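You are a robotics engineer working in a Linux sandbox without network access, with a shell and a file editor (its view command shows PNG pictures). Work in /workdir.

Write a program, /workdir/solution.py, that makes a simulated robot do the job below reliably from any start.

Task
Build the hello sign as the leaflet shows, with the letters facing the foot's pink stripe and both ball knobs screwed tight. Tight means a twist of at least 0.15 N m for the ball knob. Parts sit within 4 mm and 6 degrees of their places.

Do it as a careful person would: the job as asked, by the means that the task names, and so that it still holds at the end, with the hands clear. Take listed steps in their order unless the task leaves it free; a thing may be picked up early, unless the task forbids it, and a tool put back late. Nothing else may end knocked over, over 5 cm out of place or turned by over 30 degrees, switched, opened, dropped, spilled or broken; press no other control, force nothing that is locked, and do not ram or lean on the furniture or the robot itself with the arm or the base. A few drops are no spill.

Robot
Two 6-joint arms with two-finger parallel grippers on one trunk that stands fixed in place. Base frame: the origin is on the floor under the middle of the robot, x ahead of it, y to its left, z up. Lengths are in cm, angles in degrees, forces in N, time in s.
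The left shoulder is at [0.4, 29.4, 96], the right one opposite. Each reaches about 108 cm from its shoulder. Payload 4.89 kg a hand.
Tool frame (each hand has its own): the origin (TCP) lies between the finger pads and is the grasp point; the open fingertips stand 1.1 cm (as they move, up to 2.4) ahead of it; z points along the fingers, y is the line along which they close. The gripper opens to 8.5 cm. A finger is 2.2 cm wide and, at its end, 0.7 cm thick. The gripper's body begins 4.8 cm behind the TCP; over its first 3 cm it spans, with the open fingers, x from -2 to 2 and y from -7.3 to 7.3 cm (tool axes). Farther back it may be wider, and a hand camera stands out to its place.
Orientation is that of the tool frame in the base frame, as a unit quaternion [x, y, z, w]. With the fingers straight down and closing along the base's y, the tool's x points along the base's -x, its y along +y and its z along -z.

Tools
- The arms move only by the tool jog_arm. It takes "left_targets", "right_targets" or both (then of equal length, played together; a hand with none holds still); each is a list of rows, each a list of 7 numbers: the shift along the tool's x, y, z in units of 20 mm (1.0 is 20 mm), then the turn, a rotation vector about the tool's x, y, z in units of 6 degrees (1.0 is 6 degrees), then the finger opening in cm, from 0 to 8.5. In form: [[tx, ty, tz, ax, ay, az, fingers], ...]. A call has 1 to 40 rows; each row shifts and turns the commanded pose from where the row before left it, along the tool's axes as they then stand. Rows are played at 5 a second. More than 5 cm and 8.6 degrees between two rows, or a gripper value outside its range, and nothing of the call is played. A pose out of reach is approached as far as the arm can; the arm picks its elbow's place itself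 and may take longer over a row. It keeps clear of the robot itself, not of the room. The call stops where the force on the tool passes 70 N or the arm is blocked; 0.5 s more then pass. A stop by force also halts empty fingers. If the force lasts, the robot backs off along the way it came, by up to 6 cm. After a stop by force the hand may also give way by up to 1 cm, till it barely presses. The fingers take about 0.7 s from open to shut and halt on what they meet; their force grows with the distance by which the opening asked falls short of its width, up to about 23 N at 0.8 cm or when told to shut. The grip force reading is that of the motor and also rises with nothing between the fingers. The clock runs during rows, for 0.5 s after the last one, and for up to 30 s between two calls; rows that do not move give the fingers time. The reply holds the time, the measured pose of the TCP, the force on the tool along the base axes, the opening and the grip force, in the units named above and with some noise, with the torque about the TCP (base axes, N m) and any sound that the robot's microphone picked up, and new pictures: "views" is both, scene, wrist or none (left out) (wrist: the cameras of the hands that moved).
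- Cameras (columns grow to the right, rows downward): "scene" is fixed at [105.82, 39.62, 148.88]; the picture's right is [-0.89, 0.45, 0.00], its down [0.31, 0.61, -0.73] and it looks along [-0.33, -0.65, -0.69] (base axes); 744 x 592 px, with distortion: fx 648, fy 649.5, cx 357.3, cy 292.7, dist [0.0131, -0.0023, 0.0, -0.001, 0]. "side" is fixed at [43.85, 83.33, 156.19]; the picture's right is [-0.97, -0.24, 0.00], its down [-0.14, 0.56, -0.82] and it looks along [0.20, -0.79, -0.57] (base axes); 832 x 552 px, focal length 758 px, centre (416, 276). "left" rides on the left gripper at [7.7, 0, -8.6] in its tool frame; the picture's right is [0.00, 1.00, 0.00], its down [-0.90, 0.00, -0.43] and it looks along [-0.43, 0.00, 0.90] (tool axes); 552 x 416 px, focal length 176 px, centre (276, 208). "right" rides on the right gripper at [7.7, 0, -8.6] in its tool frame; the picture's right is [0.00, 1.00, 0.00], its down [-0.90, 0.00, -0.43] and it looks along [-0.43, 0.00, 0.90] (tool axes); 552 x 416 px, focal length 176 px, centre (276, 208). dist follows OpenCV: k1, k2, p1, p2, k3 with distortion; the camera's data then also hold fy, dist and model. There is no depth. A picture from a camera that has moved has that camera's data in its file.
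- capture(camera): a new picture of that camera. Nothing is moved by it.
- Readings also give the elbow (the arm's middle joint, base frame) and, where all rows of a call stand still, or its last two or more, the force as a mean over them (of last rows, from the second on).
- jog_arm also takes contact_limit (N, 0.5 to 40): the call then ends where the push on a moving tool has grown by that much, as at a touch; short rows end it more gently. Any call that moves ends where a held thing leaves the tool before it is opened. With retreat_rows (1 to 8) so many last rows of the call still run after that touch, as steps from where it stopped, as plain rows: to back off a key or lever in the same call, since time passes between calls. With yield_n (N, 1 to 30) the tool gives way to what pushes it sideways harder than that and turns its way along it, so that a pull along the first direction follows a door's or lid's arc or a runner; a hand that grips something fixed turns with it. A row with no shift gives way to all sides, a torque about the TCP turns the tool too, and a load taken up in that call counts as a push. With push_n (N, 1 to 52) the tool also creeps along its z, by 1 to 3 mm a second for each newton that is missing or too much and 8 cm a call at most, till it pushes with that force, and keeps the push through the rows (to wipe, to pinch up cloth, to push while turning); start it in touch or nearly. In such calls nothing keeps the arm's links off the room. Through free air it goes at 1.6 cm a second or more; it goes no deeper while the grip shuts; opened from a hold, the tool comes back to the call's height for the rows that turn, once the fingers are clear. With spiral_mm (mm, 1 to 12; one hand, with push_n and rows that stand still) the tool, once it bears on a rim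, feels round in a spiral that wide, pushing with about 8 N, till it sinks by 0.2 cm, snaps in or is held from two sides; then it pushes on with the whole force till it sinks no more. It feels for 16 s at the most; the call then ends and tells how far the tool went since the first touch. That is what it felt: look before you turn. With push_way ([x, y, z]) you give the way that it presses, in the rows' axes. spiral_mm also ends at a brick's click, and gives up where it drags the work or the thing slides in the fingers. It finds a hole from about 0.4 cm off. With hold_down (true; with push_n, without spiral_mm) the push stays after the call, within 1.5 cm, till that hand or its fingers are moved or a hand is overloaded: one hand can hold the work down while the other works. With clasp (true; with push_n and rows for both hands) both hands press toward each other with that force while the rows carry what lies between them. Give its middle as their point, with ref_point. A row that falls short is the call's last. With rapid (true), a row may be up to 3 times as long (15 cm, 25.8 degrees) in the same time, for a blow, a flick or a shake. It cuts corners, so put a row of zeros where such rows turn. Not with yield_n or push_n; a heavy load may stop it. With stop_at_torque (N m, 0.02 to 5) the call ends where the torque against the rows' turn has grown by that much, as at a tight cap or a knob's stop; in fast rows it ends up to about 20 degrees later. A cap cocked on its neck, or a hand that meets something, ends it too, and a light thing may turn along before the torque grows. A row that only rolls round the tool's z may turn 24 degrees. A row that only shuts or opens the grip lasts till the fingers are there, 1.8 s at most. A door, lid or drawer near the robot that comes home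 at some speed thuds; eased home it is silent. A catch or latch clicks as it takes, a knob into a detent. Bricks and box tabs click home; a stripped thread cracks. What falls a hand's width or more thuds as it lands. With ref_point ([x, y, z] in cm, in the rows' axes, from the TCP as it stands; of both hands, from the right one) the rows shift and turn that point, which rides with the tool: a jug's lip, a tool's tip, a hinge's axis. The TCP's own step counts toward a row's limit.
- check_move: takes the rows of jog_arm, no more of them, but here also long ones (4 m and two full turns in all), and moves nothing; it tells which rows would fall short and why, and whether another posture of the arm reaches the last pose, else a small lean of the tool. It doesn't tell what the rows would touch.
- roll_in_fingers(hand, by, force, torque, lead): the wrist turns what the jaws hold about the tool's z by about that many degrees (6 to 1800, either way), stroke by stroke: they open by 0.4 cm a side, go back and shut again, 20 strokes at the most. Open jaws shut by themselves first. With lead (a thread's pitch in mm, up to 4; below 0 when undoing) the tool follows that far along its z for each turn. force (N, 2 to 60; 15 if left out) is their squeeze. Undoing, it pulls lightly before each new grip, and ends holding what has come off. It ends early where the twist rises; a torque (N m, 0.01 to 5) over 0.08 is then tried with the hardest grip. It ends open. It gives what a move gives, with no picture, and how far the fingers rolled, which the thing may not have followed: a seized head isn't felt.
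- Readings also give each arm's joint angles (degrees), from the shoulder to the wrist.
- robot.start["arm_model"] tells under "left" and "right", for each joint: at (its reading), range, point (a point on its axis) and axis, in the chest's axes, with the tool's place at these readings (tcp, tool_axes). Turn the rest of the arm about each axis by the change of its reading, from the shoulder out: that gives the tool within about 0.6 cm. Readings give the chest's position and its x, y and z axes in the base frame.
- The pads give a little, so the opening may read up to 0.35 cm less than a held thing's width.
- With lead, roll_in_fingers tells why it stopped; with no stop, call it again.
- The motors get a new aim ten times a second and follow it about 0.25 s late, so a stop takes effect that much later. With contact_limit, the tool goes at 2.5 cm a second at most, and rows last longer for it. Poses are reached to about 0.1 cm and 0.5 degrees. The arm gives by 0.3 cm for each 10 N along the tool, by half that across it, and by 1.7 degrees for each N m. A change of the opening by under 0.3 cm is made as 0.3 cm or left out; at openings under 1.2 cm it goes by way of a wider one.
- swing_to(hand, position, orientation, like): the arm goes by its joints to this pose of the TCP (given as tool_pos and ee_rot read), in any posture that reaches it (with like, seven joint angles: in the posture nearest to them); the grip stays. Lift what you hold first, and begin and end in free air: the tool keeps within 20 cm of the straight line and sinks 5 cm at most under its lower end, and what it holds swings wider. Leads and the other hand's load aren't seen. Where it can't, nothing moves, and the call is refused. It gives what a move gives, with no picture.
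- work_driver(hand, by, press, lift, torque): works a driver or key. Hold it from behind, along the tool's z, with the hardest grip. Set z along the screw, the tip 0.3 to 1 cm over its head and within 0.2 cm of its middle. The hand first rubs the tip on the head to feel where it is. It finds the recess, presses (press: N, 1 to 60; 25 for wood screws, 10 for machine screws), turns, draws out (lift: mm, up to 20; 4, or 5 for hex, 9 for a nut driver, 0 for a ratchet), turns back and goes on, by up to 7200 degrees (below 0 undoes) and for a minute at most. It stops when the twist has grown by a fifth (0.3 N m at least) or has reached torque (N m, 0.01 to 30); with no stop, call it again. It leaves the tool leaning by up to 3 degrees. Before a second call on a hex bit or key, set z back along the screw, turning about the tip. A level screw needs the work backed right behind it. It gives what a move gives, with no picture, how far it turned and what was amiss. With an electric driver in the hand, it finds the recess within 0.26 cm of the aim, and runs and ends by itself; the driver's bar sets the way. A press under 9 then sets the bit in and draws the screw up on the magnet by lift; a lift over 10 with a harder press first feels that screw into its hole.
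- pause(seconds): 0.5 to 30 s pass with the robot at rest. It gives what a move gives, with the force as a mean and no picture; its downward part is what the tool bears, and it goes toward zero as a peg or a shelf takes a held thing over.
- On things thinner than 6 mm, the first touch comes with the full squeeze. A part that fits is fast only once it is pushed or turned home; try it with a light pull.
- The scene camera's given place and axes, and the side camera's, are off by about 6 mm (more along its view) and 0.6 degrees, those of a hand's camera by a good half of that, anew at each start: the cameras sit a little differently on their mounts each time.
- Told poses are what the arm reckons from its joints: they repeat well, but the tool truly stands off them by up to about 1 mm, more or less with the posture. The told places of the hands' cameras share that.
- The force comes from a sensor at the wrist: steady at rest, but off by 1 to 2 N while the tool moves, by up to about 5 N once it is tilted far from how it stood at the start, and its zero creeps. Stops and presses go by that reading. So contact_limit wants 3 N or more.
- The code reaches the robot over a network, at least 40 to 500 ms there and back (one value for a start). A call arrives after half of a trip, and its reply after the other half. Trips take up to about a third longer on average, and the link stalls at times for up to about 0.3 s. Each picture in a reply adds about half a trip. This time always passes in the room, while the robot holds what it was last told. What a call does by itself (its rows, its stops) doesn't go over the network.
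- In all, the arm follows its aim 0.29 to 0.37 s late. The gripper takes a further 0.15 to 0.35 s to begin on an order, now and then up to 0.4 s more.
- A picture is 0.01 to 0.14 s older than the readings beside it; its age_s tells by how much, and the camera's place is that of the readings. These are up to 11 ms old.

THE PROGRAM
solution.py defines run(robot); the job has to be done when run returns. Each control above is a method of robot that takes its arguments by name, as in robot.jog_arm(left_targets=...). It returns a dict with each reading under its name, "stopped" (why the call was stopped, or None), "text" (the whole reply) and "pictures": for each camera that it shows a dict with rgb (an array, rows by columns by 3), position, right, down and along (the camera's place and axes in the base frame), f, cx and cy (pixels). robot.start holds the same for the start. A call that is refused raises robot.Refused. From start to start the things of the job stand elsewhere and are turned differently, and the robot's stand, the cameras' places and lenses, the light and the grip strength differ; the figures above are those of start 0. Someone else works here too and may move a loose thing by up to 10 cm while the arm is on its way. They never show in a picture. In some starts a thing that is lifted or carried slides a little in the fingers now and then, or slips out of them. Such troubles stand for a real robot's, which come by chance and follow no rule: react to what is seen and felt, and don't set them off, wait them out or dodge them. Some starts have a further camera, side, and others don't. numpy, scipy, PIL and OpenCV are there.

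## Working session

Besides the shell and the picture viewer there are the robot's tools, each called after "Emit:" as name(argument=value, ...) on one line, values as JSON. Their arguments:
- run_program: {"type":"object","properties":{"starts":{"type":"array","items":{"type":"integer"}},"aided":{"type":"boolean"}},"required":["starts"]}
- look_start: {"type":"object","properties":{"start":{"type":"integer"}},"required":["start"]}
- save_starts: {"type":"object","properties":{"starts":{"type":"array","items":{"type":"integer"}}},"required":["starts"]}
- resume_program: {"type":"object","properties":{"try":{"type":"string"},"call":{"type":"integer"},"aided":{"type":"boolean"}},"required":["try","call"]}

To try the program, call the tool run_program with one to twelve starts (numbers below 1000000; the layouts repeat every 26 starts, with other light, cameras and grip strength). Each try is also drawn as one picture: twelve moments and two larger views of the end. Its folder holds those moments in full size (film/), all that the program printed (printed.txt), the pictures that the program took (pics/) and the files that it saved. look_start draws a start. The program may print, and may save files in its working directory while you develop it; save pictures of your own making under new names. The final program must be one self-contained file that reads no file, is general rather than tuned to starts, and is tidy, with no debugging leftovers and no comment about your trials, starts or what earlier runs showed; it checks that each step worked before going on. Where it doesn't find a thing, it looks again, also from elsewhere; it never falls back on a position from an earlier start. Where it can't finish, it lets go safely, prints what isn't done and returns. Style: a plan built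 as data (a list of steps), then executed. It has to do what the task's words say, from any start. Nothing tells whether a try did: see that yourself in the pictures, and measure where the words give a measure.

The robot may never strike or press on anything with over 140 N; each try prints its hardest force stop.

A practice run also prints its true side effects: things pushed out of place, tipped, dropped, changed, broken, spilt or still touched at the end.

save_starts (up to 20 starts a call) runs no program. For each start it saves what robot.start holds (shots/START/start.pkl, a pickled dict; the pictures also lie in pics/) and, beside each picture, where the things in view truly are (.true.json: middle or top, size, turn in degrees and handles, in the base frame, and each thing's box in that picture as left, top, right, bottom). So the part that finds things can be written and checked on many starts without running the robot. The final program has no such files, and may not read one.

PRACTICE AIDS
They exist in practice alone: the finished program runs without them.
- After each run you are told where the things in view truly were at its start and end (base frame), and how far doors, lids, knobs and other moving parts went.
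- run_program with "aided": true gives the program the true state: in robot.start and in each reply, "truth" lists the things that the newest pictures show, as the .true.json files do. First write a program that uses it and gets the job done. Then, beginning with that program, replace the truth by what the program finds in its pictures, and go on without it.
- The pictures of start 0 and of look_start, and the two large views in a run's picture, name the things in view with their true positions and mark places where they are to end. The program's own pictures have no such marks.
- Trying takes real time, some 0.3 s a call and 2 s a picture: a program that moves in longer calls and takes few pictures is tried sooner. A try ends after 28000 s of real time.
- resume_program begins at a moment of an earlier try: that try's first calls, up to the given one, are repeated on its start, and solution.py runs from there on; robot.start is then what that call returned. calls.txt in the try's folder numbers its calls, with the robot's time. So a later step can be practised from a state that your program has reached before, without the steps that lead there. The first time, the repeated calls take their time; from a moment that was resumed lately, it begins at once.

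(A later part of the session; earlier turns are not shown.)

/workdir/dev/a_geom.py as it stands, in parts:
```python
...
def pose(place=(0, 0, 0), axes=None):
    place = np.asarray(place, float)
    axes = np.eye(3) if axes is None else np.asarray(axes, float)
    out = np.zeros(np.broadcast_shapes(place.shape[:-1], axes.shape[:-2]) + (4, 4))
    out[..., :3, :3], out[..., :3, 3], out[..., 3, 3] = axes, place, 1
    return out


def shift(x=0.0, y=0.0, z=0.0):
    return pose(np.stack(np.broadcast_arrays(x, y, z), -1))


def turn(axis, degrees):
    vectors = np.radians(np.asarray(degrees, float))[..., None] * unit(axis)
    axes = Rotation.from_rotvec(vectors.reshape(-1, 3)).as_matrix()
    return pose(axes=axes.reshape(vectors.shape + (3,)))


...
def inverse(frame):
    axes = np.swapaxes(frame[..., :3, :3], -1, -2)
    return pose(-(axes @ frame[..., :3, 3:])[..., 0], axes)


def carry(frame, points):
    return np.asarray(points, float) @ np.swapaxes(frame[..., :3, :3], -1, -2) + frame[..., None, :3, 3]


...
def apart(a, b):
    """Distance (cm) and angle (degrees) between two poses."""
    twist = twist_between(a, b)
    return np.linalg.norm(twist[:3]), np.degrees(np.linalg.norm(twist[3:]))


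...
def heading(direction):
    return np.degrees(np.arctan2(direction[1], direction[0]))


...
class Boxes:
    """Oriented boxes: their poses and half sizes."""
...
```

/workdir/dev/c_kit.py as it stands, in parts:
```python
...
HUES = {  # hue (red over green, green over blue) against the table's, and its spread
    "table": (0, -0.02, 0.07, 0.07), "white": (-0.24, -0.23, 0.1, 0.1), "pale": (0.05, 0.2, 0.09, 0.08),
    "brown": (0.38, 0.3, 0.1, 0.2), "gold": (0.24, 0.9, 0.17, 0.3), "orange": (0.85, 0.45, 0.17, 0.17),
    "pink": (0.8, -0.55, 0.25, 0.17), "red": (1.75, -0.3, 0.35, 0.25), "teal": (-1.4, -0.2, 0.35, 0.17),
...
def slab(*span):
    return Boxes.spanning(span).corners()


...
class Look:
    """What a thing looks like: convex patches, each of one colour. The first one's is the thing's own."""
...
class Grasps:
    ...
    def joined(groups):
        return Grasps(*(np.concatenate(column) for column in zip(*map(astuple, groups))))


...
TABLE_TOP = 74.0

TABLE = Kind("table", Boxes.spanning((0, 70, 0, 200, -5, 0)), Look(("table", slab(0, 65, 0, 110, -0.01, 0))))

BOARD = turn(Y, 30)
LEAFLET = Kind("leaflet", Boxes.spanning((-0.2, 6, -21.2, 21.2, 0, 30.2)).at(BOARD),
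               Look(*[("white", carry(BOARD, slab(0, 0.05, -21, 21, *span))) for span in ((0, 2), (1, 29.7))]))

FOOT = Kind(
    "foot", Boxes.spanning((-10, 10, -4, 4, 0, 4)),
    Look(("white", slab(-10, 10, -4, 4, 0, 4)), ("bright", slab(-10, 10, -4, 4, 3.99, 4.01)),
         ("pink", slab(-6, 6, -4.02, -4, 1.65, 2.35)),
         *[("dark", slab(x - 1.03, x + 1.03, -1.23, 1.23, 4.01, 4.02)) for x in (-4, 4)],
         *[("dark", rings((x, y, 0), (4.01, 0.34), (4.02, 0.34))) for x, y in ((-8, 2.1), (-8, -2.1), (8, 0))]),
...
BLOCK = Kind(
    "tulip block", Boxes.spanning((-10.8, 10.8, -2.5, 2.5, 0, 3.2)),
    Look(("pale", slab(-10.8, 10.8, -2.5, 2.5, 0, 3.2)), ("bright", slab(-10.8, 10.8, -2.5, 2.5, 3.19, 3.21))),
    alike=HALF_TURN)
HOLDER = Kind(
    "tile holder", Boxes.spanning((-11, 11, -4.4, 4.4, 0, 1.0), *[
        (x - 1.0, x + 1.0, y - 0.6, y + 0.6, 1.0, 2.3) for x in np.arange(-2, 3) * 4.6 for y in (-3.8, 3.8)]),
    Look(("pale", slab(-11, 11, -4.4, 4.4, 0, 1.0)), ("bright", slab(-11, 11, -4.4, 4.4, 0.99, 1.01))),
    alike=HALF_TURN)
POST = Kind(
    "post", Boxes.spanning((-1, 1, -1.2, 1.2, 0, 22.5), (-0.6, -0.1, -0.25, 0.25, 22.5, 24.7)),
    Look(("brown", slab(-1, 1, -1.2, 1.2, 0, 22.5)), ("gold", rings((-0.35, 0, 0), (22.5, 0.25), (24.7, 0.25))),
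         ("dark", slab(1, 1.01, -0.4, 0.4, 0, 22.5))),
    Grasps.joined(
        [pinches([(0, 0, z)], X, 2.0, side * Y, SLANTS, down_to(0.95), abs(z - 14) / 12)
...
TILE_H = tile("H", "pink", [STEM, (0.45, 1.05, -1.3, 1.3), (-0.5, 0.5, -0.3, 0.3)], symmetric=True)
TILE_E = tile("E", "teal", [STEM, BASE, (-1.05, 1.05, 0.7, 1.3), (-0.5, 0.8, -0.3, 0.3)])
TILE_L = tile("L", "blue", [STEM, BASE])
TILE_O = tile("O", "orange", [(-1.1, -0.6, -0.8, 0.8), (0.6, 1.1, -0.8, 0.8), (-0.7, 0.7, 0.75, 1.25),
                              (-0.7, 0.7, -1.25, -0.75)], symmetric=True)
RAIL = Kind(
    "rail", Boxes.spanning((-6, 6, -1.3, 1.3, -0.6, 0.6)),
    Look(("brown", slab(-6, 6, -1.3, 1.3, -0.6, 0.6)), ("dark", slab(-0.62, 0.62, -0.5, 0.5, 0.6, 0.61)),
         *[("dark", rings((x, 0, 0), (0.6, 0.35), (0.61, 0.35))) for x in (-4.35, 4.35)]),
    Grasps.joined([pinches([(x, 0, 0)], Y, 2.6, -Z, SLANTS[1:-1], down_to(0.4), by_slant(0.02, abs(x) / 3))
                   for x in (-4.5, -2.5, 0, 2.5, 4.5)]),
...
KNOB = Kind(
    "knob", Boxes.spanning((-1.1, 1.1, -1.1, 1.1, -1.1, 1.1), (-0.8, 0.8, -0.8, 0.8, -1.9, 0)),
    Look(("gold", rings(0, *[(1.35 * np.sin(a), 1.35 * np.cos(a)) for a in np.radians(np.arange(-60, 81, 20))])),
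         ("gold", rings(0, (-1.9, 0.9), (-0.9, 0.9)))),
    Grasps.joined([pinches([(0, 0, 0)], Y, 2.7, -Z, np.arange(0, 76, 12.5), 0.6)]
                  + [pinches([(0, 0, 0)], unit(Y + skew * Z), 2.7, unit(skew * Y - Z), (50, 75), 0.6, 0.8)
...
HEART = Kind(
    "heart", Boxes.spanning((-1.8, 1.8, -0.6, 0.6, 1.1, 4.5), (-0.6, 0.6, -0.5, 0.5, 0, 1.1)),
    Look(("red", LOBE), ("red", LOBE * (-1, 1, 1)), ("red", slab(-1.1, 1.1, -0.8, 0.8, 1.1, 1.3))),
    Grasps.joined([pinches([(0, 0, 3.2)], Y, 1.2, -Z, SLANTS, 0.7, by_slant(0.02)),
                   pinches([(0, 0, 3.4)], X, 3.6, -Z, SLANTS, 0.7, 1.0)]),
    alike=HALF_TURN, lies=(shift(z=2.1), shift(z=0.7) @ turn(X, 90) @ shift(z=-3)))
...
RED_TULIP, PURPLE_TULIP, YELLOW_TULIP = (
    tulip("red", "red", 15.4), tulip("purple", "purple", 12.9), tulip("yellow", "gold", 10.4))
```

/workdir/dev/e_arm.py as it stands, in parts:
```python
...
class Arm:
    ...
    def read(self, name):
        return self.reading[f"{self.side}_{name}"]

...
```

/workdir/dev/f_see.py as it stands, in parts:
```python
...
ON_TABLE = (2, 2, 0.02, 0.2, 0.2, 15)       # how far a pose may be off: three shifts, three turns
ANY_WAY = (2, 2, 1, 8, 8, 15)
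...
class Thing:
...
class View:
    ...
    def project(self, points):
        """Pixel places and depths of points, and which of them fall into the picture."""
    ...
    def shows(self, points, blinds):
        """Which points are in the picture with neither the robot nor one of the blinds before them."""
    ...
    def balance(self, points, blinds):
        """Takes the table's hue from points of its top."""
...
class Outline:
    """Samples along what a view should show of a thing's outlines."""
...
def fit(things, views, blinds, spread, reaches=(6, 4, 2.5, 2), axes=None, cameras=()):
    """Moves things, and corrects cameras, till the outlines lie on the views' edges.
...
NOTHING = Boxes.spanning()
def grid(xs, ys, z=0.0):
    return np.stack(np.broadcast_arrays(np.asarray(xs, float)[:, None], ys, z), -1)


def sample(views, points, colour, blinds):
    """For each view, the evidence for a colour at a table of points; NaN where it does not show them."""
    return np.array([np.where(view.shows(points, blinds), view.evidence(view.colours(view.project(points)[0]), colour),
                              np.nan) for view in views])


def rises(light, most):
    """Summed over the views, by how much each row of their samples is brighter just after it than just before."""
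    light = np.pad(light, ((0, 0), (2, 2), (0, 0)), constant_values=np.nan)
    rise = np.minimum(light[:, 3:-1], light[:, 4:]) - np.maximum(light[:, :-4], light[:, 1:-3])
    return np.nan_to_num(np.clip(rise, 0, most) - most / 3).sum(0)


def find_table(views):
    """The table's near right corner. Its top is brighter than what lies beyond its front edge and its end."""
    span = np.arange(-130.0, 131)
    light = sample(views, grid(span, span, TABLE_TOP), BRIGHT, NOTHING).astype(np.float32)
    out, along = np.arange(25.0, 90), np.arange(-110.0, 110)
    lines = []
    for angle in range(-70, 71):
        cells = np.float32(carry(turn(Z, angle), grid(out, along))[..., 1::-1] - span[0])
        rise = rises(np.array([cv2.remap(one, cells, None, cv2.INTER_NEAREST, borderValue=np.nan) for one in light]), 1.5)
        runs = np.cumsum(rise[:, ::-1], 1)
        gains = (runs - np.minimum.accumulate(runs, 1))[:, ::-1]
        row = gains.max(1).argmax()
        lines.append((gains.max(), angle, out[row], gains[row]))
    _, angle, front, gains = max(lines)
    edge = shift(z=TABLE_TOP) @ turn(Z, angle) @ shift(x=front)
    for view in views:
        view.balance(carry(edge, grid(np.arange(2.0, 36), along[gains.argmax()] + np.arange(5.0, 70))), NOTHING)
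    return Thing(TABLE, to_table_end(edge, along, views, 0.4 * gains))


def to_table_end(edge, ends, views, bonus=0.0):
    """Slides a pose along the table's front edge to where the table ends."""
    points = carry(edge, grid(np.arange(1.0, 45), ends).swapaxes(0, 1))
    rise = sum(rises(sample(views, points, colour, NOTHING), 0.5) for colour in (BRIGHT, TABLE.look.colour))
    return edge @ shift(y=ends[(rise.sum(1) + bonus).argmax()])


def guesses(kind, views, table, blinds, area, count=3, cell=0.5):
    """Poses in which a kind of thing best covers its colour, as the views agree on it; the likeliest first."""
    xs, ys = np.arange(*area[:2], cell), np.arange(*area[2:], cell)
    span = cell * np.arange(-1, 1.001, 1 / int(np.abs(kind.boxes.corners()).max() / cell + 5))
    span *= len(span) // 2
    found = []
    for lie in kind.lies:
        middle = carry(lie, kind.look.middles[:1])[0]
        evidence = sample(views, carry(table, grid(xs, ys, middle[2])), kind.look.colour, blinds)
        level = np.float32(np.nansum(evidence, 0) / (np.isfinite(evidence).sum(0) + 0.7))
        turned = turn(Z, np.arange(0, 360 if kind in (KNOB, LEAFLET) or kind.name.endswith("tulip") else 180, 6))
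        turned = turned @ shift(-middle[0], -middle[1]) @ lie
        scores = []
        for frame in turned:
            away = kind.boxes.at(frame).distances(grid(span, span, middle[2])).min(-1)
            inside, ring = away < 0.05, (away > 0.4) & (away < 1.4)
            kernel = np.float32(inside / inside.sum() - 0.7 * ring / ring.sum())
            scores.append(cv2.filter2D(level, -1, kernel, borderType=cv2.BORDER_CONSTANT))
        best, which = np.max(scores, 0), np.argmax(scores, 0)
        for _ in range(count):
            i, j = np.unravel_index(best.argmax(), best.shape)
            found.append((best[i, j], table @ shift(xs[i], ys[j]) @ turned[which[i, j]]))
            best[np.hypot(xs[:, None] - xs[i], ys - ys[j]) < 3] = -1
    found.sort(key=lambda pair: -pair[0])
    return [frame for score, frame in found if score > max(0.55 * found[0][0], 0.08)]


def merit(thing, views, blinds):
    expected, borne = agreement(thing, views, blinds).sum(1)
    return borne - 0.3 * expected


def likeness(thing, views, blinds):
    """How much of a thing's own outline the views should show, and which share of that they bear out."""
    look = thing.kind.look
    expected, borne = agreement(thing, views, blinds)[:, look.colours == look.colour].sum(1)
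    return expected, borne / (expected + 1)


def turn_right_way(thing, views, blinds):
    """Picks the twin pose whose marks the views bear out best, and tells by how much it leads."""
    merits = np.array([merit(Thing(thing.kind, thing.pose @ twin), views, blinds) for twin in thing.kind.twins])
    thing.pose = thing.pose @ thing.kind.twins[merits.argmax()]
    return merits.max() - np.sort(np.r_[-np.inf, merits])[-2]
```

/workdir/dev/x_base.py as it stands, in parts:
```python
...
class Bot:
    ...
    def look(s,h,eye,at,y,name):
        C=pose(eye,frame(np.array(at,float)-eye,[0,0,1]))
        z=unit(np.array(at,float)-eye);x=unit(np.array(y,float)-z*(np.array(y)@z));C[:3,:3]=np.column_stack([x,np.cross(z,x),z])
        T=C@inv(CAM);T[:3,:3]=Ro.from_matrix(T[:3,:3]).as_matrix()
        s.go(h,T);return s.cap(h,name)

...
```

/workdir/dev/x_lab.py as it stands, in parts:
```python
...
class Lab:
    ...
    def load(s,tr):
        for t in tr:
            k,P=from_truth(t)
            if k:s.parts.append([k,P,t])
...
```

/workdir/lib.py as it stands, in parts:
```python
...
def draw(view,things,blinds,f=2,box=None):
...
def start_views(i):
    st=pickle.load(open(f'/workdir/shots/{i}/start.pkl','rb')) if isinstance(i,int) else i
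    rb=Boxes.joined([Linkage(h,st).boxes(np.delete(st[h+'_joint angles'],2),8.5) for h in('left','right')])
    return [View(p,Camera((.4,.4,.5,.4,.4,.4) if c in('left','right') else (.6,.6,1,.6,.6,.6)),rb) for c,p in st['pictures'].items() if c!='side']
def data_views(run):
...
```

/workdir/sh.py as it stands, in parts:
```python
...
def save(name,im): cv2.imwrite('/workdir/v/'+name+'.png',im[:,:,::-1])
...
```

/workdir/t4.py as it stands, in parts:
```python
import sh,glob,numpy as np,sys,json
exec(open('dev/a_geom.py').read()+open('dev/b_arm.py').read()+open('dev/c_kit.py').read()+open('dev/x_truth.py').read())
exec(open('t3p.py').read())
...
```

View /workdir/v/a.png

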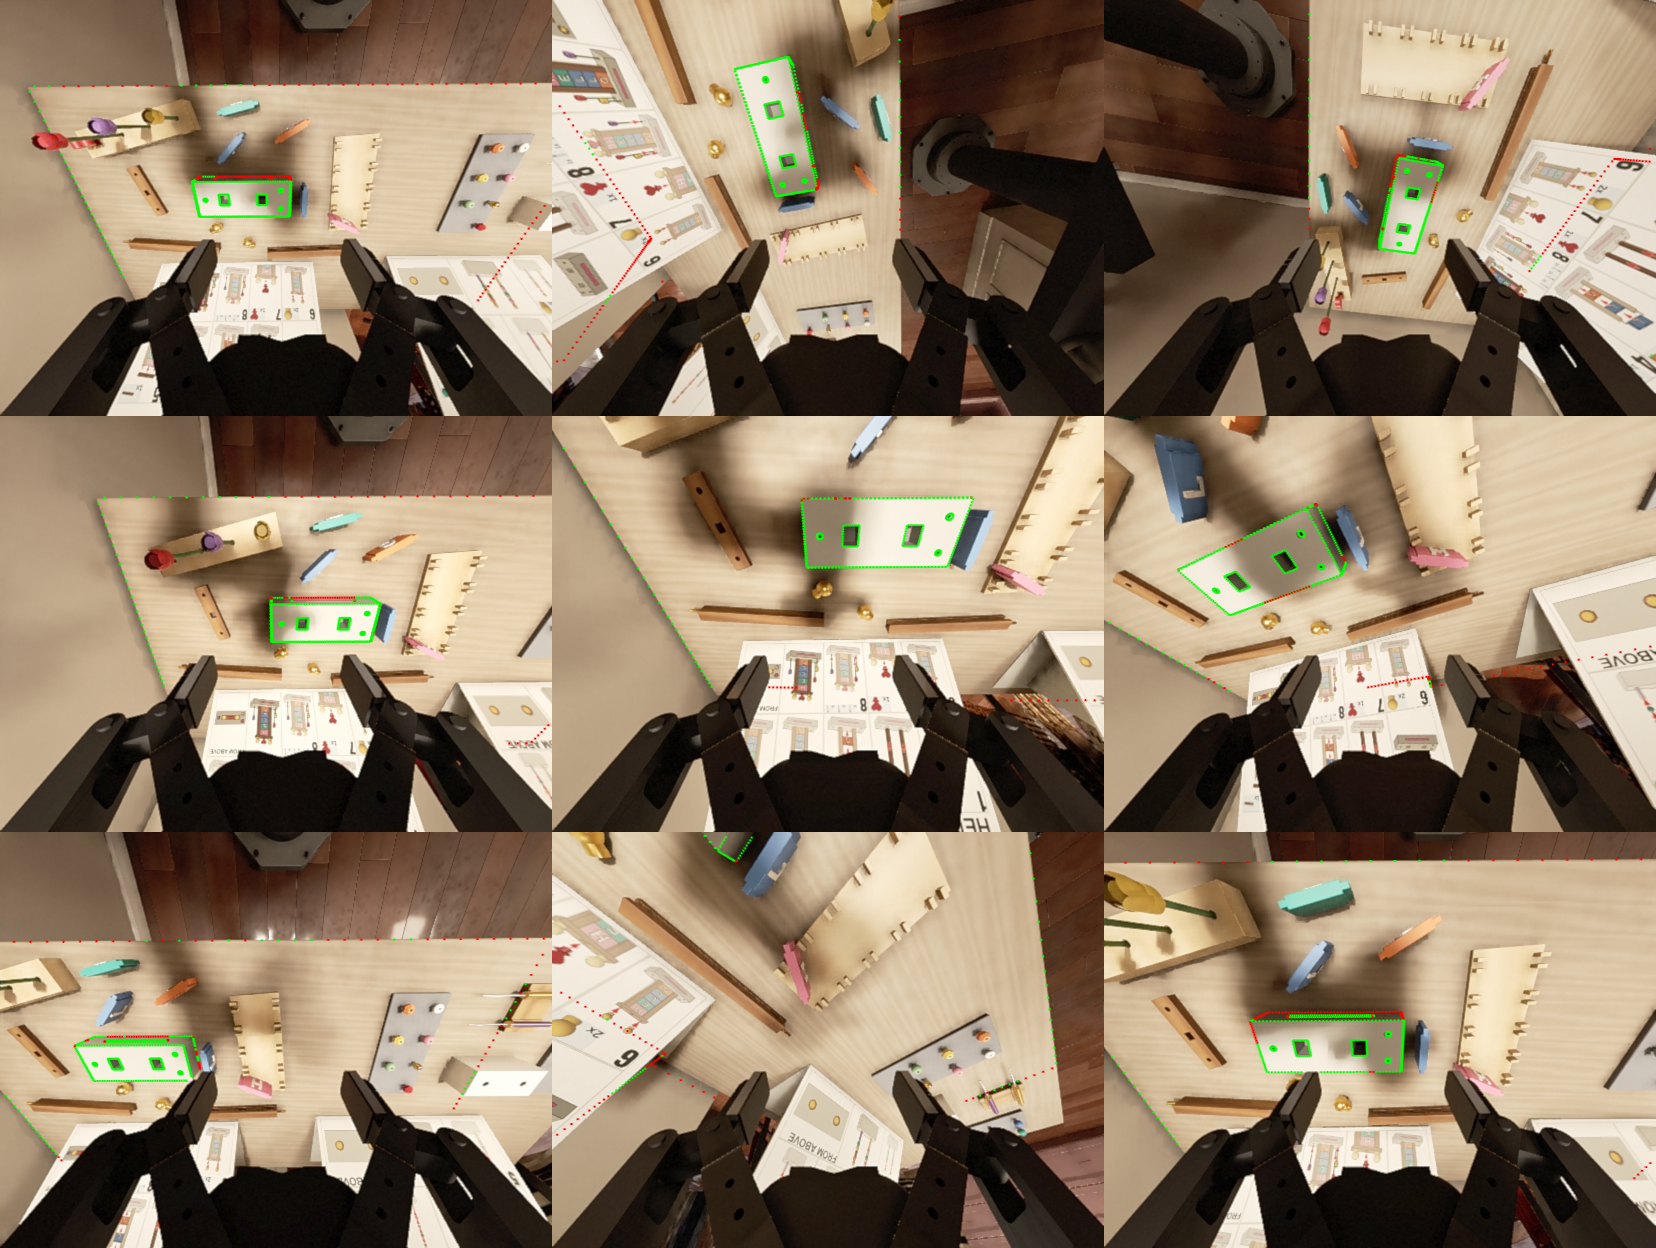

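```bash
cd /workdir && python3 - <<'E'
s=open('dev/c_kit.py').read()
s=s.replace('Look(("table", slab(0, 65, 0, 110, -0.01, 0)))','\n             Look(*[(colour, slab(0, 65, 0, 130, -0.01, 0)) for colour in ("table", "bright")])').replace('-5, 0)), \n','-5, 0)),\n')
s=s.replace('''Look(*[("white", carry(BOARD, slab(0, 0.05, -21, 21, *span))) for span in ((0, 2), (1, 29.7))]))''','''Look(("white", carry(BOARD, slab(0, 0.05, -21, 21, 0, 29.7)))))''')
open('dev/c_kit.py','w').write(s)
s=open('dev/f_see.py').read()
s=s.replace("kind in (KNOB, LEAFLET) or","kind is KNOB or")
s+='''

def find_leaflet(views, table):
    """The leaflet on its stand, at the back of the table's end."""
    tries = [Thing(LEAFLET, table @ shift(x, y)) for x in (36, 40, 44) for y in (21, 27, 33)]
    for leaflet in tries:
        fit([leaflet], views, lambda _: NOTHING, (5, 5, 0.02, 0.02, 0.02, 8), (20, 12, 6, 4))
    return max(tries, key=lambda leaflet: merit(leaflet, views, NOTHING))
'''
open('dev/f_see.py','w').write(s)
E
cat > t9.py <<'E'
exec(open('lib.py').read())
out={}
for n in map(int,sys.argv[1:]):
    V,cams,tr,st=data_views(f'010_start{n}');t0=time.time()
    T=find_table(start_views(st));p0=T.pose.copy()
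    top=carry(T.pose,grid(np.arange(2.,38),np.arange(2.,80)))
    for v in V:v.balance(top,NOTHING)
    T.pose=to_table_end(T.pose,np.arange(-14,8,.5),V)
    Lf=find_leaflet(V,T.pose)
    G=guesses(FOOT,V,T.pose,Lf.boxes,(-2,45,-2,80));F=Thing(FOOT,G[0]);fit([F],V,lambda t:Lf.boxes,ON_TABLE);lead=turn_right_way(F,V,Lf.boxes)
    A=[T,Lf,F];bl=lambda t:Boxes.joined([a.boxes for a in A[1:] if a is not t])
    fit(A,V,bl,ON_TABLE,(8,6,4,3,2,2),cameras=cams)
    ft=[t for t in tr if t['name']=='sign foot'][0];l=inverse(T.pose)@Lf.pose
    print(n,'tab',T.pose[:2,3],(T.pose-p0)[:2,3],'leaf',l[:2,3],round(heading(l[:,0]),1),'foot',F.pose[:2,3]-ft['centre'][:2],round(heading(F.pose[:,0])-ft['yaw'],1),round(lead),np.array([likeness(a,V,bl(a))[1] for a in A]),cams[0].error*[1,1,1,57,57,57],round(time.time()-t0,1))
    out[n]=([a.pose for a in A],[c.error for c in cams])
pickle.dump(out,open('v/cal.pkl','wb'))
sh.save('a',sh.grid([draw(v,A,bl,1) for v in V[1:7]],3))
E
python3 t9.py 26 27 28 29 30 31 32 33 34 35 37 36
```

```text
26 tab [ 60.47 -63.42] [-0.53  2.58] leaf [40.6  30.47] -4.5 foot [-0.05 -0.04] -0.2 103 [0.48 0.57 0.71] [ 0.03  0.44  0.55  0.41 -0.29 -0.5 ] 3.9
27 tab [ 60.38 -63.4 ] [-0.62 -1.4 ] leaf [39.75 26.04] 6.0 foot [-0.09 -0.2 ] -0.6 105 [0.45 0.57 0.68] [ 0.31 -0.08  0.03  0.15 -0.23 -0.17] 3.7
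28 tab [ 55.53 -68.38] [-0.47 -0.38] leaf [41.63 28.16] 2.2 foot [ 0.03 -0.01] 0.2 95 [0.39 0.64 0.72] [-0.08 -0.35 -0.23  0.06 -0.03 -0.25] 3.7
29 tab [ 55.54 -68.36] [0.54 0.64] leaf [41.22 19.4 ] 0.8 foot [ 0.03 -0.03] 0.3 44 [0.35 0.31 0.58] [-0.52  0.2   0.08 -0.28 -0.22  0.17] 3.7
30 tab [ 65.64 -58.37] [0.64 1.63] leaf [41.56 34.09] 3.4 foot [ 0.08 -0.08] -0.0 27 [0.5  0.35 0.44] [-0.11  0.17 -1.05 -0.18 -0.04 -0.36] 3.8
31 tab [77.14  1.4 ] [-0.65 -0.01] leaf [40.15 27.08] 4.6 foot [ 0.12 -0.15] 0.0 88 [0.27 0.67 0.48] [ 0.31 -0.02  0.11 -0.03 -0.48  0.08] 3.9
32 tab [ 55.49 -63.31] [-0.51 -2.31] leaf [41.59 25.25] 0.3 foot [-0.13 -0.05] -0.3 95 [0.39 0.45 0.55] [-0.05  0.02  0.11  0.15  0.42 -0.37] 4.0
33 tab [ 65.52 -68.4 ] [0.52 0.6 ] leaf [38.54 25.95] -1.7 foot [-0.    0.03] 0.4 53 [0.5  0.53 0.67] [ 0.2   0.28 -0.47 -0.16  0.21 -0.06] 4.0
34 tab [ 65.56 -58.43] [-0.44  0.57] leaf [41.6  23.05] 0.4 foot [-0.01  0.04] 0.0 45 [0.45 0.54 0.64] [ 0.17 -0.42  0.51  0.15 -0.27 -0.32] 3.8
35 tab [ 55.64 -63.37] [ 0.64 -0.37] leaf [41.15 26.01] 2.1 foot [ 0.06 -0.12] -0.0 93 [0.32 0.63 0.56] [-0.15  0.19 -0.13 -0.01  0.05 -0.16] 3.8
37 tab [ 55.53 -68.42] [ 0.53 -0.42] leaf [41.71 34.4 ] 0.8 foot [ 0.02 -0.11] -0.1 85 [0.41 0.56 0.55] [-0.12  0.01  0.04  0.25 -0.14  0.44] 3.7
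36 tab [ 65.38 -76.18] [ -0.62 -14.18] leaf [42.22 37.62] -2.2 foot [-0.11 -0.09] 0.2 44 [0.08 0.5  0.42] [ 0.21 -0.39  0.07  0.42  0.22 -0.05] 3.7
```

View /workdir/v/a.png

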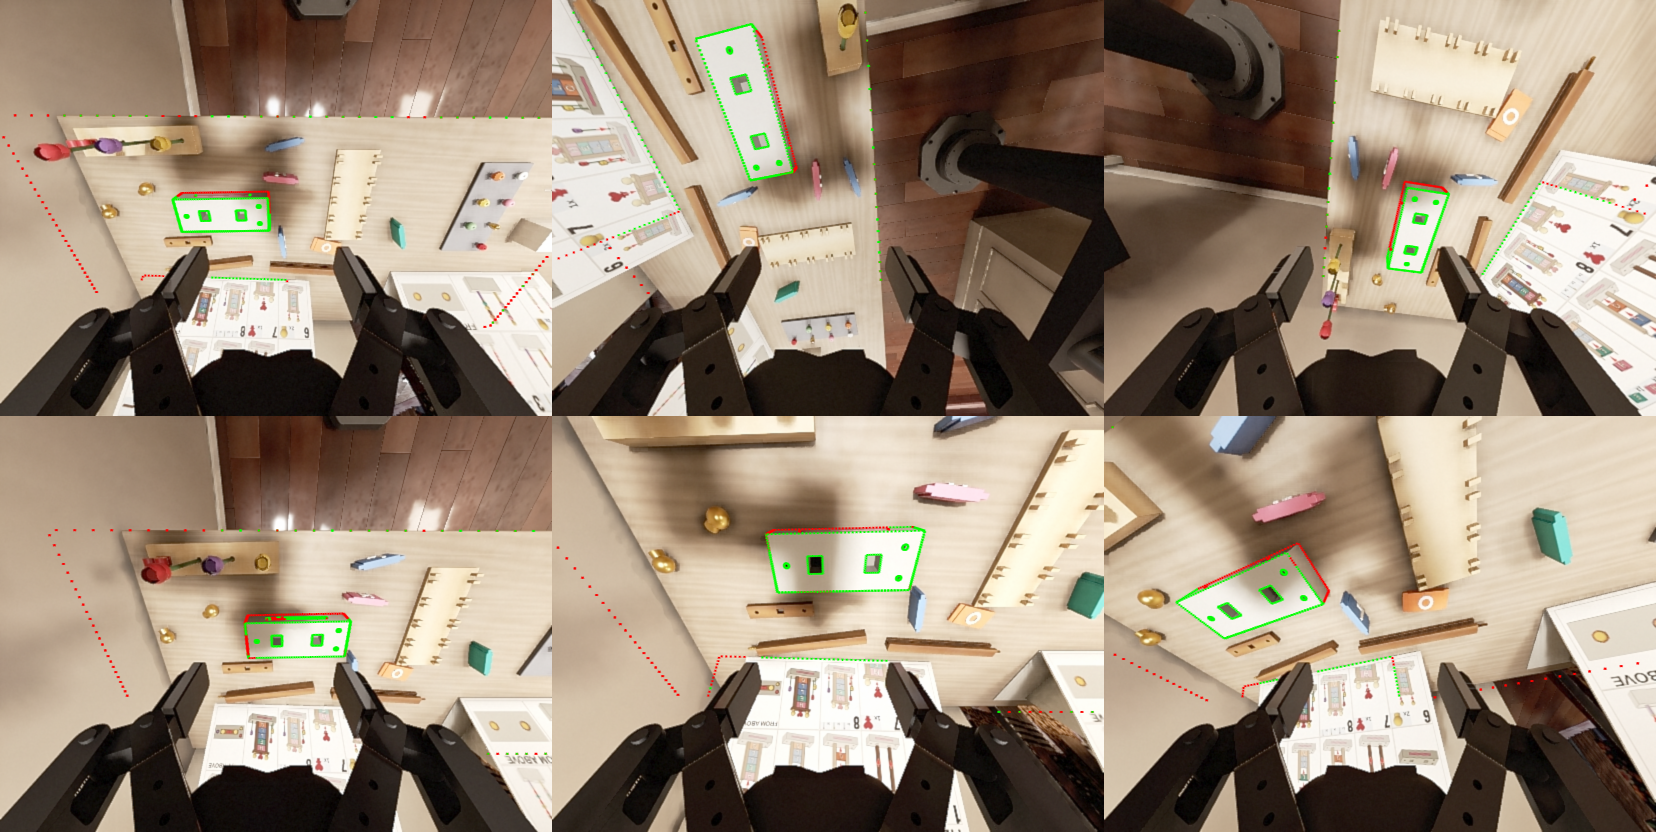

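```bash
cd /workdir && cat > t5.py <<'E'
import pickle,numpy as np,cv2,sh
np.set_printoptions(precision=2,suppress=True,linewidth=200)
D=pickle.load(open('v/cols.pkl','rb'))
g=lambda v:np.log((v+10.)/(295.-v))
def feat(c):
    l=g(c.astype(float));return np.c_[l[:,0]-l[:,1],l[:,1]-l[:,2],l[:,1]]
ref={(d[0],d[1]):np.median(feat(d[3]),0) for d in D if d[2]=='table'}
rows={}
for d in D:
    if len(d[3])<25 or d[2]=='table':continue
    t=ref[d[0],d[1]];o=np.median(feat(d[3]),0)-t*[1,1,0];n=d[2]
    if n=='tile':
        P={'teal':(-1.4,-.15),'blue':(-.65,-.75),'pink':(.85,-.55),'orange':(.85,.45),'none':(0,0)};n=min(P,key=lambda k:np.hypot(*(o[:2]-P[k])))
    rows.setdefault(n,[]).append(np.r_[o,t])
for n,r in rows.items():
    r=np.array(r);m=np.median(r[:,:2],0);k=r[:,:2]@m/(m@m);s=(r[:,3]+r[:,4])/.86
    A=np.c_[np.ones(len(k)),s-1,r[:,2]];c=np.linalg.lstsq(A,k,rcond=None)[0]
    print(n,len(r),m,r[:,:2].std(0),'k std %.2f'%k.std(),'fit',c,'res %.2f'%(k-A@c).std())
E
python3 t5.py
```

```text
foot 94 [-0.19 -0.21] [0.06 0.06] k std 0.30 fit [0.94 0.53 0.13] res 0.26
post 109 [0.38 0.22] [0.08 0.09] k std 0.23 fit [ 1.12 -0.67  0.13] res 0.20
orange 47 [0.76 0.35] [0.12 0.13] k std 0.17 fit [ 0.97 -0.16  0.02] res 0.17
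blue 138 [-0.64 -0.79] [0.14 0.16] k std 0.20 fit [1.05 0.29 0.14] res 0.15
none 28 [ 0.2  -0.06] [0.26 0.16] k std 1.16 fit [ 0.64 -2.65 -0.43] res 1.06
pink 75 [ 0.8  -0.56] [0.19 0.11] k std 0.17 fit [ 0.96 -0.05 -0.04] res 0.17
rail 72 [0.41 0.29] [0.09 0.08] k std 0.21 fit [ 1.04 -0.28  0.1 ] res 0.20
tulip15.4 33 [ 1.64 -0.36] [0.5  0.11] k std 0.30 fit [ 0.58 -0.73 -0.18] res 0.24
tulip10.4 53 [0.2  0.91] [0.09 0.21] k std 0.24 fit [ 0.97 -0.65  0.03] res 0.21
tulip12.9 33 [ 0.24 -1.04] [0.09 0.31] k std 0.29 fit [ 0.83 -0.45 -0.12] res 0.27
knob 134 [0.19 0.66] [0.13 0.24] k std 0.39 fit [ 0.98 -0.66 -0.36] res 0.31
block 6 [0.12 0.21] [0.19 0.08] k std 0.19 fit [ 0.94  1.13 -0.19] res 0.12
holder 94 [0.05 0.17] [0.11 0.05] k std 0.34 fit [ 1.   -0.32 -0.02] res 0.33
teal 73 [-1.42 -0.18] [0.2  0.07] k std 0.14 fit [1.01 0.18 0.07] res 0.12
heart 8 [ 1.4 -0.2] [0.3  0.15] k std 0.22 fit [ 1.29 -0.64  0.18] res 0.19
```

```bash
cd /workdir && python3 - <<'E'
s=open('dev/c_kit.py').read()
s=s.replace('"white": (-0.24, -0.23, 0.1, 0.1), "pale": (0.05, 0.2, 0.09, 0.08)','"white": (-0.22, -0.22, 0.1, 0.1), "pale": (0.05, 0.19, 0.1, 0.08)')
s=s.replace('"brown": (0.38, 0.3, 0.1, 0.2), "gold": (0.24, 0.9, 0.17, 0.3), "orange": (0.85, 0.45, 0.17, 0.17)','"brown": (0.38, 0.27, 0.11, 0.18), "gold": (0.22, 0.85, 0.17, 0.3), "orange": (0.82, 0.42, 0.17, 0.17)')
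open('dev/c_kit.py','w').write(s)
s=open('dev/f_see.py').read()
s=s.replace('''    return np.nan_to_num(np.clip(rise, 0, most) - most / 3).sum(0)''','''    return np.nan_to_num(np.clip(rise, 0, most) - least).sum(0)''')
s=s.replace("def rises(light, most):","def rises(light, least, most):")
s=s.replace('''        rise = rises(np.array([cv2.remap(one, cells, None, cv2.INTER_NEAREST, borderValue=np.nan) for one in light]), 1.5)
        runs = np.cumsum(rise[:, ::-1], 1)''','''        turned = np.array([cv2.remap(one, cells, None, cv2.INTER_NEAREST, borderValue=np.nan) for one in light])
        runs = np.cumsum(rises(turned, 0.5, 1.5)[:, ::-1], 1)''')
s=s.replace("colour, NOTHING), 0.5) for colour","colour, NOTHING), 0.03, 0.5) for colour")
i=s.index('def find_leaflet')
s=s[:i]+'''def find_leaflet(views, table):
    """The leaflet on its stand, at the back of the table's end."""
    tries = [Thing(LEAFLET, table @ shift(x, 27)) for x in (36, 39, 42, 45)]
    for leaflet in tries:
        fit([leaflet], views, lambda _: NOTHING, (5, 0.1, 0.02, 0.02, 0.02, 8), (16, 10, 6, 4))
        ys = np.arange(-36.0, 36.1, 0.5)
        board = np.insert(grid(ys, np.arange(0.5, 20))[..., :2], 0, 0, -1)
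        white = sample(views, carry(leaflet.pose @ BOARD, board), LEAFLET.look.colour, NOTHING)
        white = np.nansum(white, (0, 2)) / (np.isfinite(white).sum((0, 2)) + 1)
        window = np.r_[[-1] * 4, [1] * 4, [0.05] * 77, [1] * 4, [-1] * 4]
        leaflet.pose = leaflet.pose @ shift(y=ys[np.convolve(white, window, "valid").argmax() + len(window) // 2])
        fit([leaflet], views, lambda _: NOTHING, ON_TABLE, (8, 5, 3))
    return max(tries, key=lambda leaflet: merit(leaflet, views, NOTHING))


def sharpest(views, thing, blinds, count=6):
    """The views that show most of a thing."""
    return sorted(views, key=lambda view: -Outline(thing, view, blinds).weights.sum())[:count]


def settle_on_table(thing, views, blinds):
    """Lays a thing flat on the table if that is how it nearly lies."""
    up = thing.pose[2, :3]
    for lie in (lie @ twin for lie in thing.kind.lies for twin in thing.kind.twins):
        middle = carry(lie, thing.kind.look.middles[:1])[0]
        if up @ lie[2, :3] > np.cos(np.radians(9)) and abs(thing.middle[2] - TABLE_TOP - middle[2]) < 0.4:
            level = Rotation.align_vectors([Z], [thing.pose[:3, :3] @ lie[2, :3]])[0].as_matrix()
            flat = Thing(thing.kind, pose((*thing.middle[:2], TABLE_TOP + middle[2]), level @ thing.pose[:3, :3])
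                         @ pose(-thing.kind.look.middles[0]))
            fit([flat], views, lambda _: blinds, ON_TABLE, (3, 2))
            if likeness(flat, views, blinds)[1] > likeness(thing, views, blinds)[1] - 0.06:
                thing.pose = flat.pose
            return


def find(kind, views, table, blinds, area=(-3, 60, -3, 83)):
    """The thing of a kind that the views bear out best, or None."""
    found = []
    for frame in guesses(kind, views, table, blinds, area):
        thing = Thing(kind, frame)
        near = sharpest(views, thing, blinds)
        fit([thing], near, lambda _: blinds, ON_TABLE, (8, 5))
        fit([thing], near, lambda _: blinds, ANY_WAY, (5, 4, 3, 2))
        settle_on_table(thing, near, blinds)
        turn_right_way(thing, near, blinds)
        found.append((likeness(thing, views, blinds)[1], thing))
    share, thing = max(found, key=lambda pair: pair[0], default=(0, None))
    return thing if share > 0.2 else None
'''
open('dev/f_see.py','w').write(s)
E
cat >> lib.py <<'E'
NAMES={'foot':'sign foot','post':'grooved post','rail':'top rail','knob':'ball knob','heart':'heart topper','tulip block':'tulip block','tile holder':'tile holder'}
def true_pose(t):
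    n=t['name'];P=pose(t['centre'])@turn(Z,t['yaw']);tilt=t['tilt']
    return {'sign foot':lambda:P@shift(z=-2),'tulip block':lambda:P@shift(z=-1.6),'tile holder':lambda:P@shift(z=-1.15)@turn(Z,90),
      'grooved post':lambda:P@turn(X,90 if tilt>45 else 0)@shift(z=-12.35),'letter tile':lambda:P@turn(X,-90 if tilt>45 else 0)@shift(y=.1),'top rail':lambda:P,
      'heart topper':lambda:P@shift(z=-2.25),'wooden tulip':lambda:P@shift(z=-t['size'][2]/2),'ball knob':lambda:P@turn(Y,-tilt)@shift(z=.27)}[n]()
def error(th,tr):
    k=th.kind;n=NAMES.get(k.name,'letter tile' if 'letter' in k.name else 'wooden tulip')
    c=[Thing(k,true_pose(t)) for t in tr if t['name']==n]
    if not c:return None
    b=min(c,key=lambda o:np.linalg.norm(o.middle-th.middle))
    return th.middle-b.middle,min(apart(th.pose@a,b.pose)[1] for a in k.alike)
E
cat > t9.py <<'E'
exec(open('lib.py').read())
out={}
for n in map(int,sys.argv[1:]):
    V,cams,tr,st=data_views(f'010_start{n}');t0=time.time()
    T=find_table(start_views(st));p0=T.pose.copy()
    top=carry(T.pose,grid(np.arange(2.,38),np.arange(2.,80)))
    for v in V:v.balance(top,NOTHING)
    T.pose=to_table_end(T.pose,np.arange(-14,8,.5),V)
    Lf=find_leaflet(V,T.pose)
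    F=find(FOOT,V,T.pose,Lf.boxes)
    A=[T,Lf,F];bl=lambda t:Boxes.joined([a.boxes for a in A[1:] if a is not t])
    fit(A,V,bl,ON_TABLE,(8,6,4,3,2,2),cameras=cams)
    l=inverse(T.pose)@Lf.pose
    print(n,'tab',T.pose[:2,3],'leaf',l[:2,3],round(heading(l[:,0]),1),np.array([likeness(a,V,bl(a))[1] for a in A]),round(time.time()-t0,1))
    for k in (RED_TULIP,PURPLE_TULIP,YELLOW_TULIP,HEART,BLOCK,TILE_H,TILE_E,TILE_L,TILE_L,TILE_O,POST,POST,RAIL,KNOB,KNOB,HOLDER):
        t0=time.time();th=find(k,V,T.pose,bl(None))
        if th is None:print('   NONE',k.name);continue
        A.append(th);e=error(th,tr);lead=turn_right_way(th,V,bl(th))
        if len(sys.argv)<4 or e and (np.abs(e[0]).max()>.25 or e[1]>8):print('   ',k.name,e and e[0],e and round(e[1]),'like %.2f lead %.0f t %.1f'%(likeness(th,V,bl(th))[1],lead,time.time()-t0))
    out[n]=([(a.kind.name,a.pose) for a in A],[c.error for c in cams])
pickle.dump(out,open('v/cal.pkl','wb'))
sh.save('a',sh.grid([draw(v,A,bl,1.6)[:480] for v in (V[1],V[4],V[5],V[9])],2))
E
python3 t9.py 27
```

```text
27 tab [ 60.37 -63.39] leaf [39.76 26.03] 6.0 [0.46 0.57 0.67] 5.2
    red tulip [-0.16 -0.31  0.  ] 6 like 0.28 lead inf t 3.2
    purple tulip [-0.22 -0.31 -0.05] 4 like 0.59 lead inf t 3.3
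    yellow tulip [18.86  4.13 -8.29] 84 like 0.60 lead inf t 3.9
    heart [-0.41  1.13  0.05] 3 like 0.36 lead inf t 3.5
    tulip block [-0.17 -0.16  0.01] 0 like 0.42 lead inf t 2.2
    letter H [-0.06 -0.15  0.  ] 1 like 0.82 lead 31 t 4.0
    letter E [-0.15 -0.2   0.05] 1 like 0.75 lead 1 t 4.1
    letter L [ 0.09 -0.15  0.  ] 1 like 0.77 lead 21 t 4.4
    letter L [ 0.01 -0.07  0.  ] 1 like 0.76 lead 37 t 4.1
    letter O [ 0.01 -0.07  0.02] 3 like 0.63 lead 24 t 4.2
    post [-0.05 -0.24 -0.05] 174 like 0.63 lead 14 t 5.2
    post [ 0.15 -0.22  0.19] 19 like 0.54 lead 18 t 4.8
    rail [-0.15 -0.15  0.1 ] 4 like 0.60 lead inf t 4.9
    knob [-0.05 -0.1  -0.02] 0 like 0.54 lead inf t 4.6
    knob [0.25 0.45 0.65] 75 like 0.28 lead inf t 4.7
    tile holder [-0.03 -0.15  0.05] 0 like 0.63 lead inf t 3.0
```

View /workdir/v/a.png

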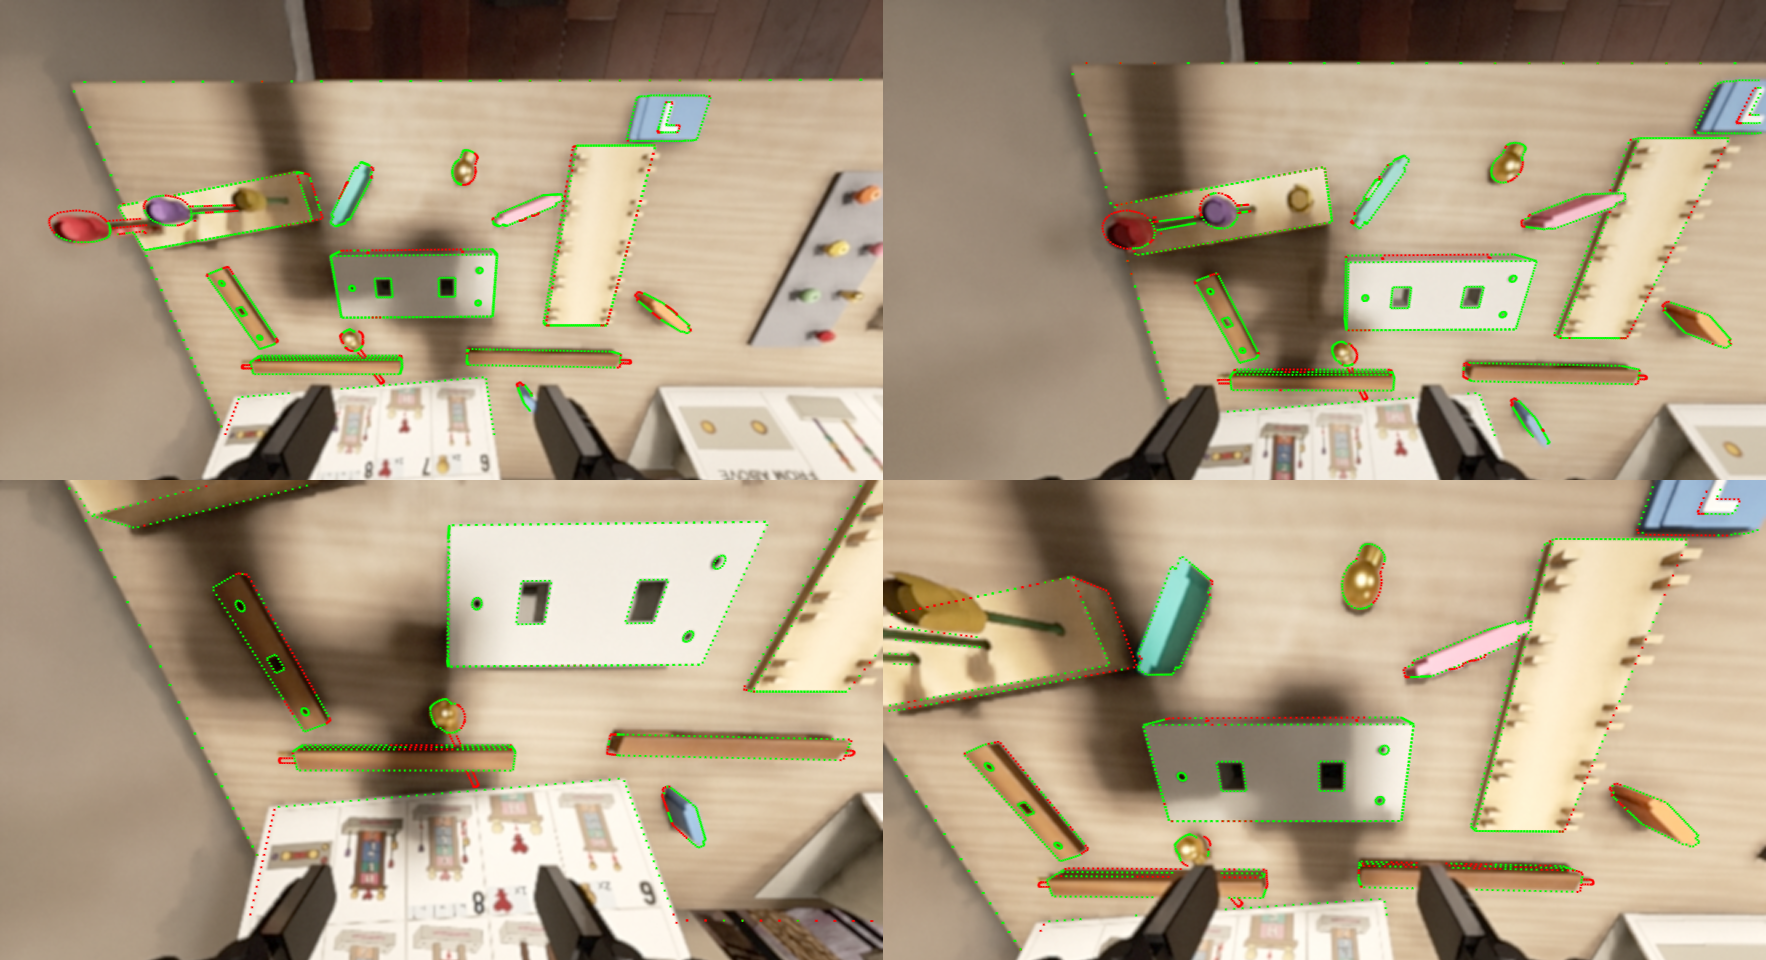

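```bash
cd /workdir && cat > t10.py <<'E'
exec(open('lib.py').read())
C=pickle.load(open('v/cal.pkl','rb'));ims=[]
V,cams,tr,st=data_views('010_start27')
for c,e in zip(cams,C[27][1]):c.error=e
P=dict(C[27][0])
for v in V:v.balance(carry(P['table'],grid(np.arange(2.,38),np.arange(2.,80))),NOTHING)
TU={15.4:RED_TULIP,12.9:PURPLE_TULIP,10.4:YELLOW_TULIP}
for t in tr:
    k=TU.get(t['size'][2]) if 'tulip' in t['name'] else {'heart topper':HEART,'grooved post':POST}.get(t['name'])
    if k is None:continue
    th=Thing(k,shift(-.1,-.2)@true_pose(t));c=th.middle if k is not POST else carry(th.pose,[(0,0,22.5)])[0]
    vs=[v for v in V if v.shows(c[None],NOTHING)[0]];vs.sort(key=lambda v:v.project(c[None])[1][0]/v.focal[0])
    for v in vs[:3]+[V[0]]:ims.append(draw(v,[th],lambda t:NOTHING,5,(c,22)))
sh.save('a',sh.grid(ims,8))
E
python3 t10.py
```

```text
(no output)
```

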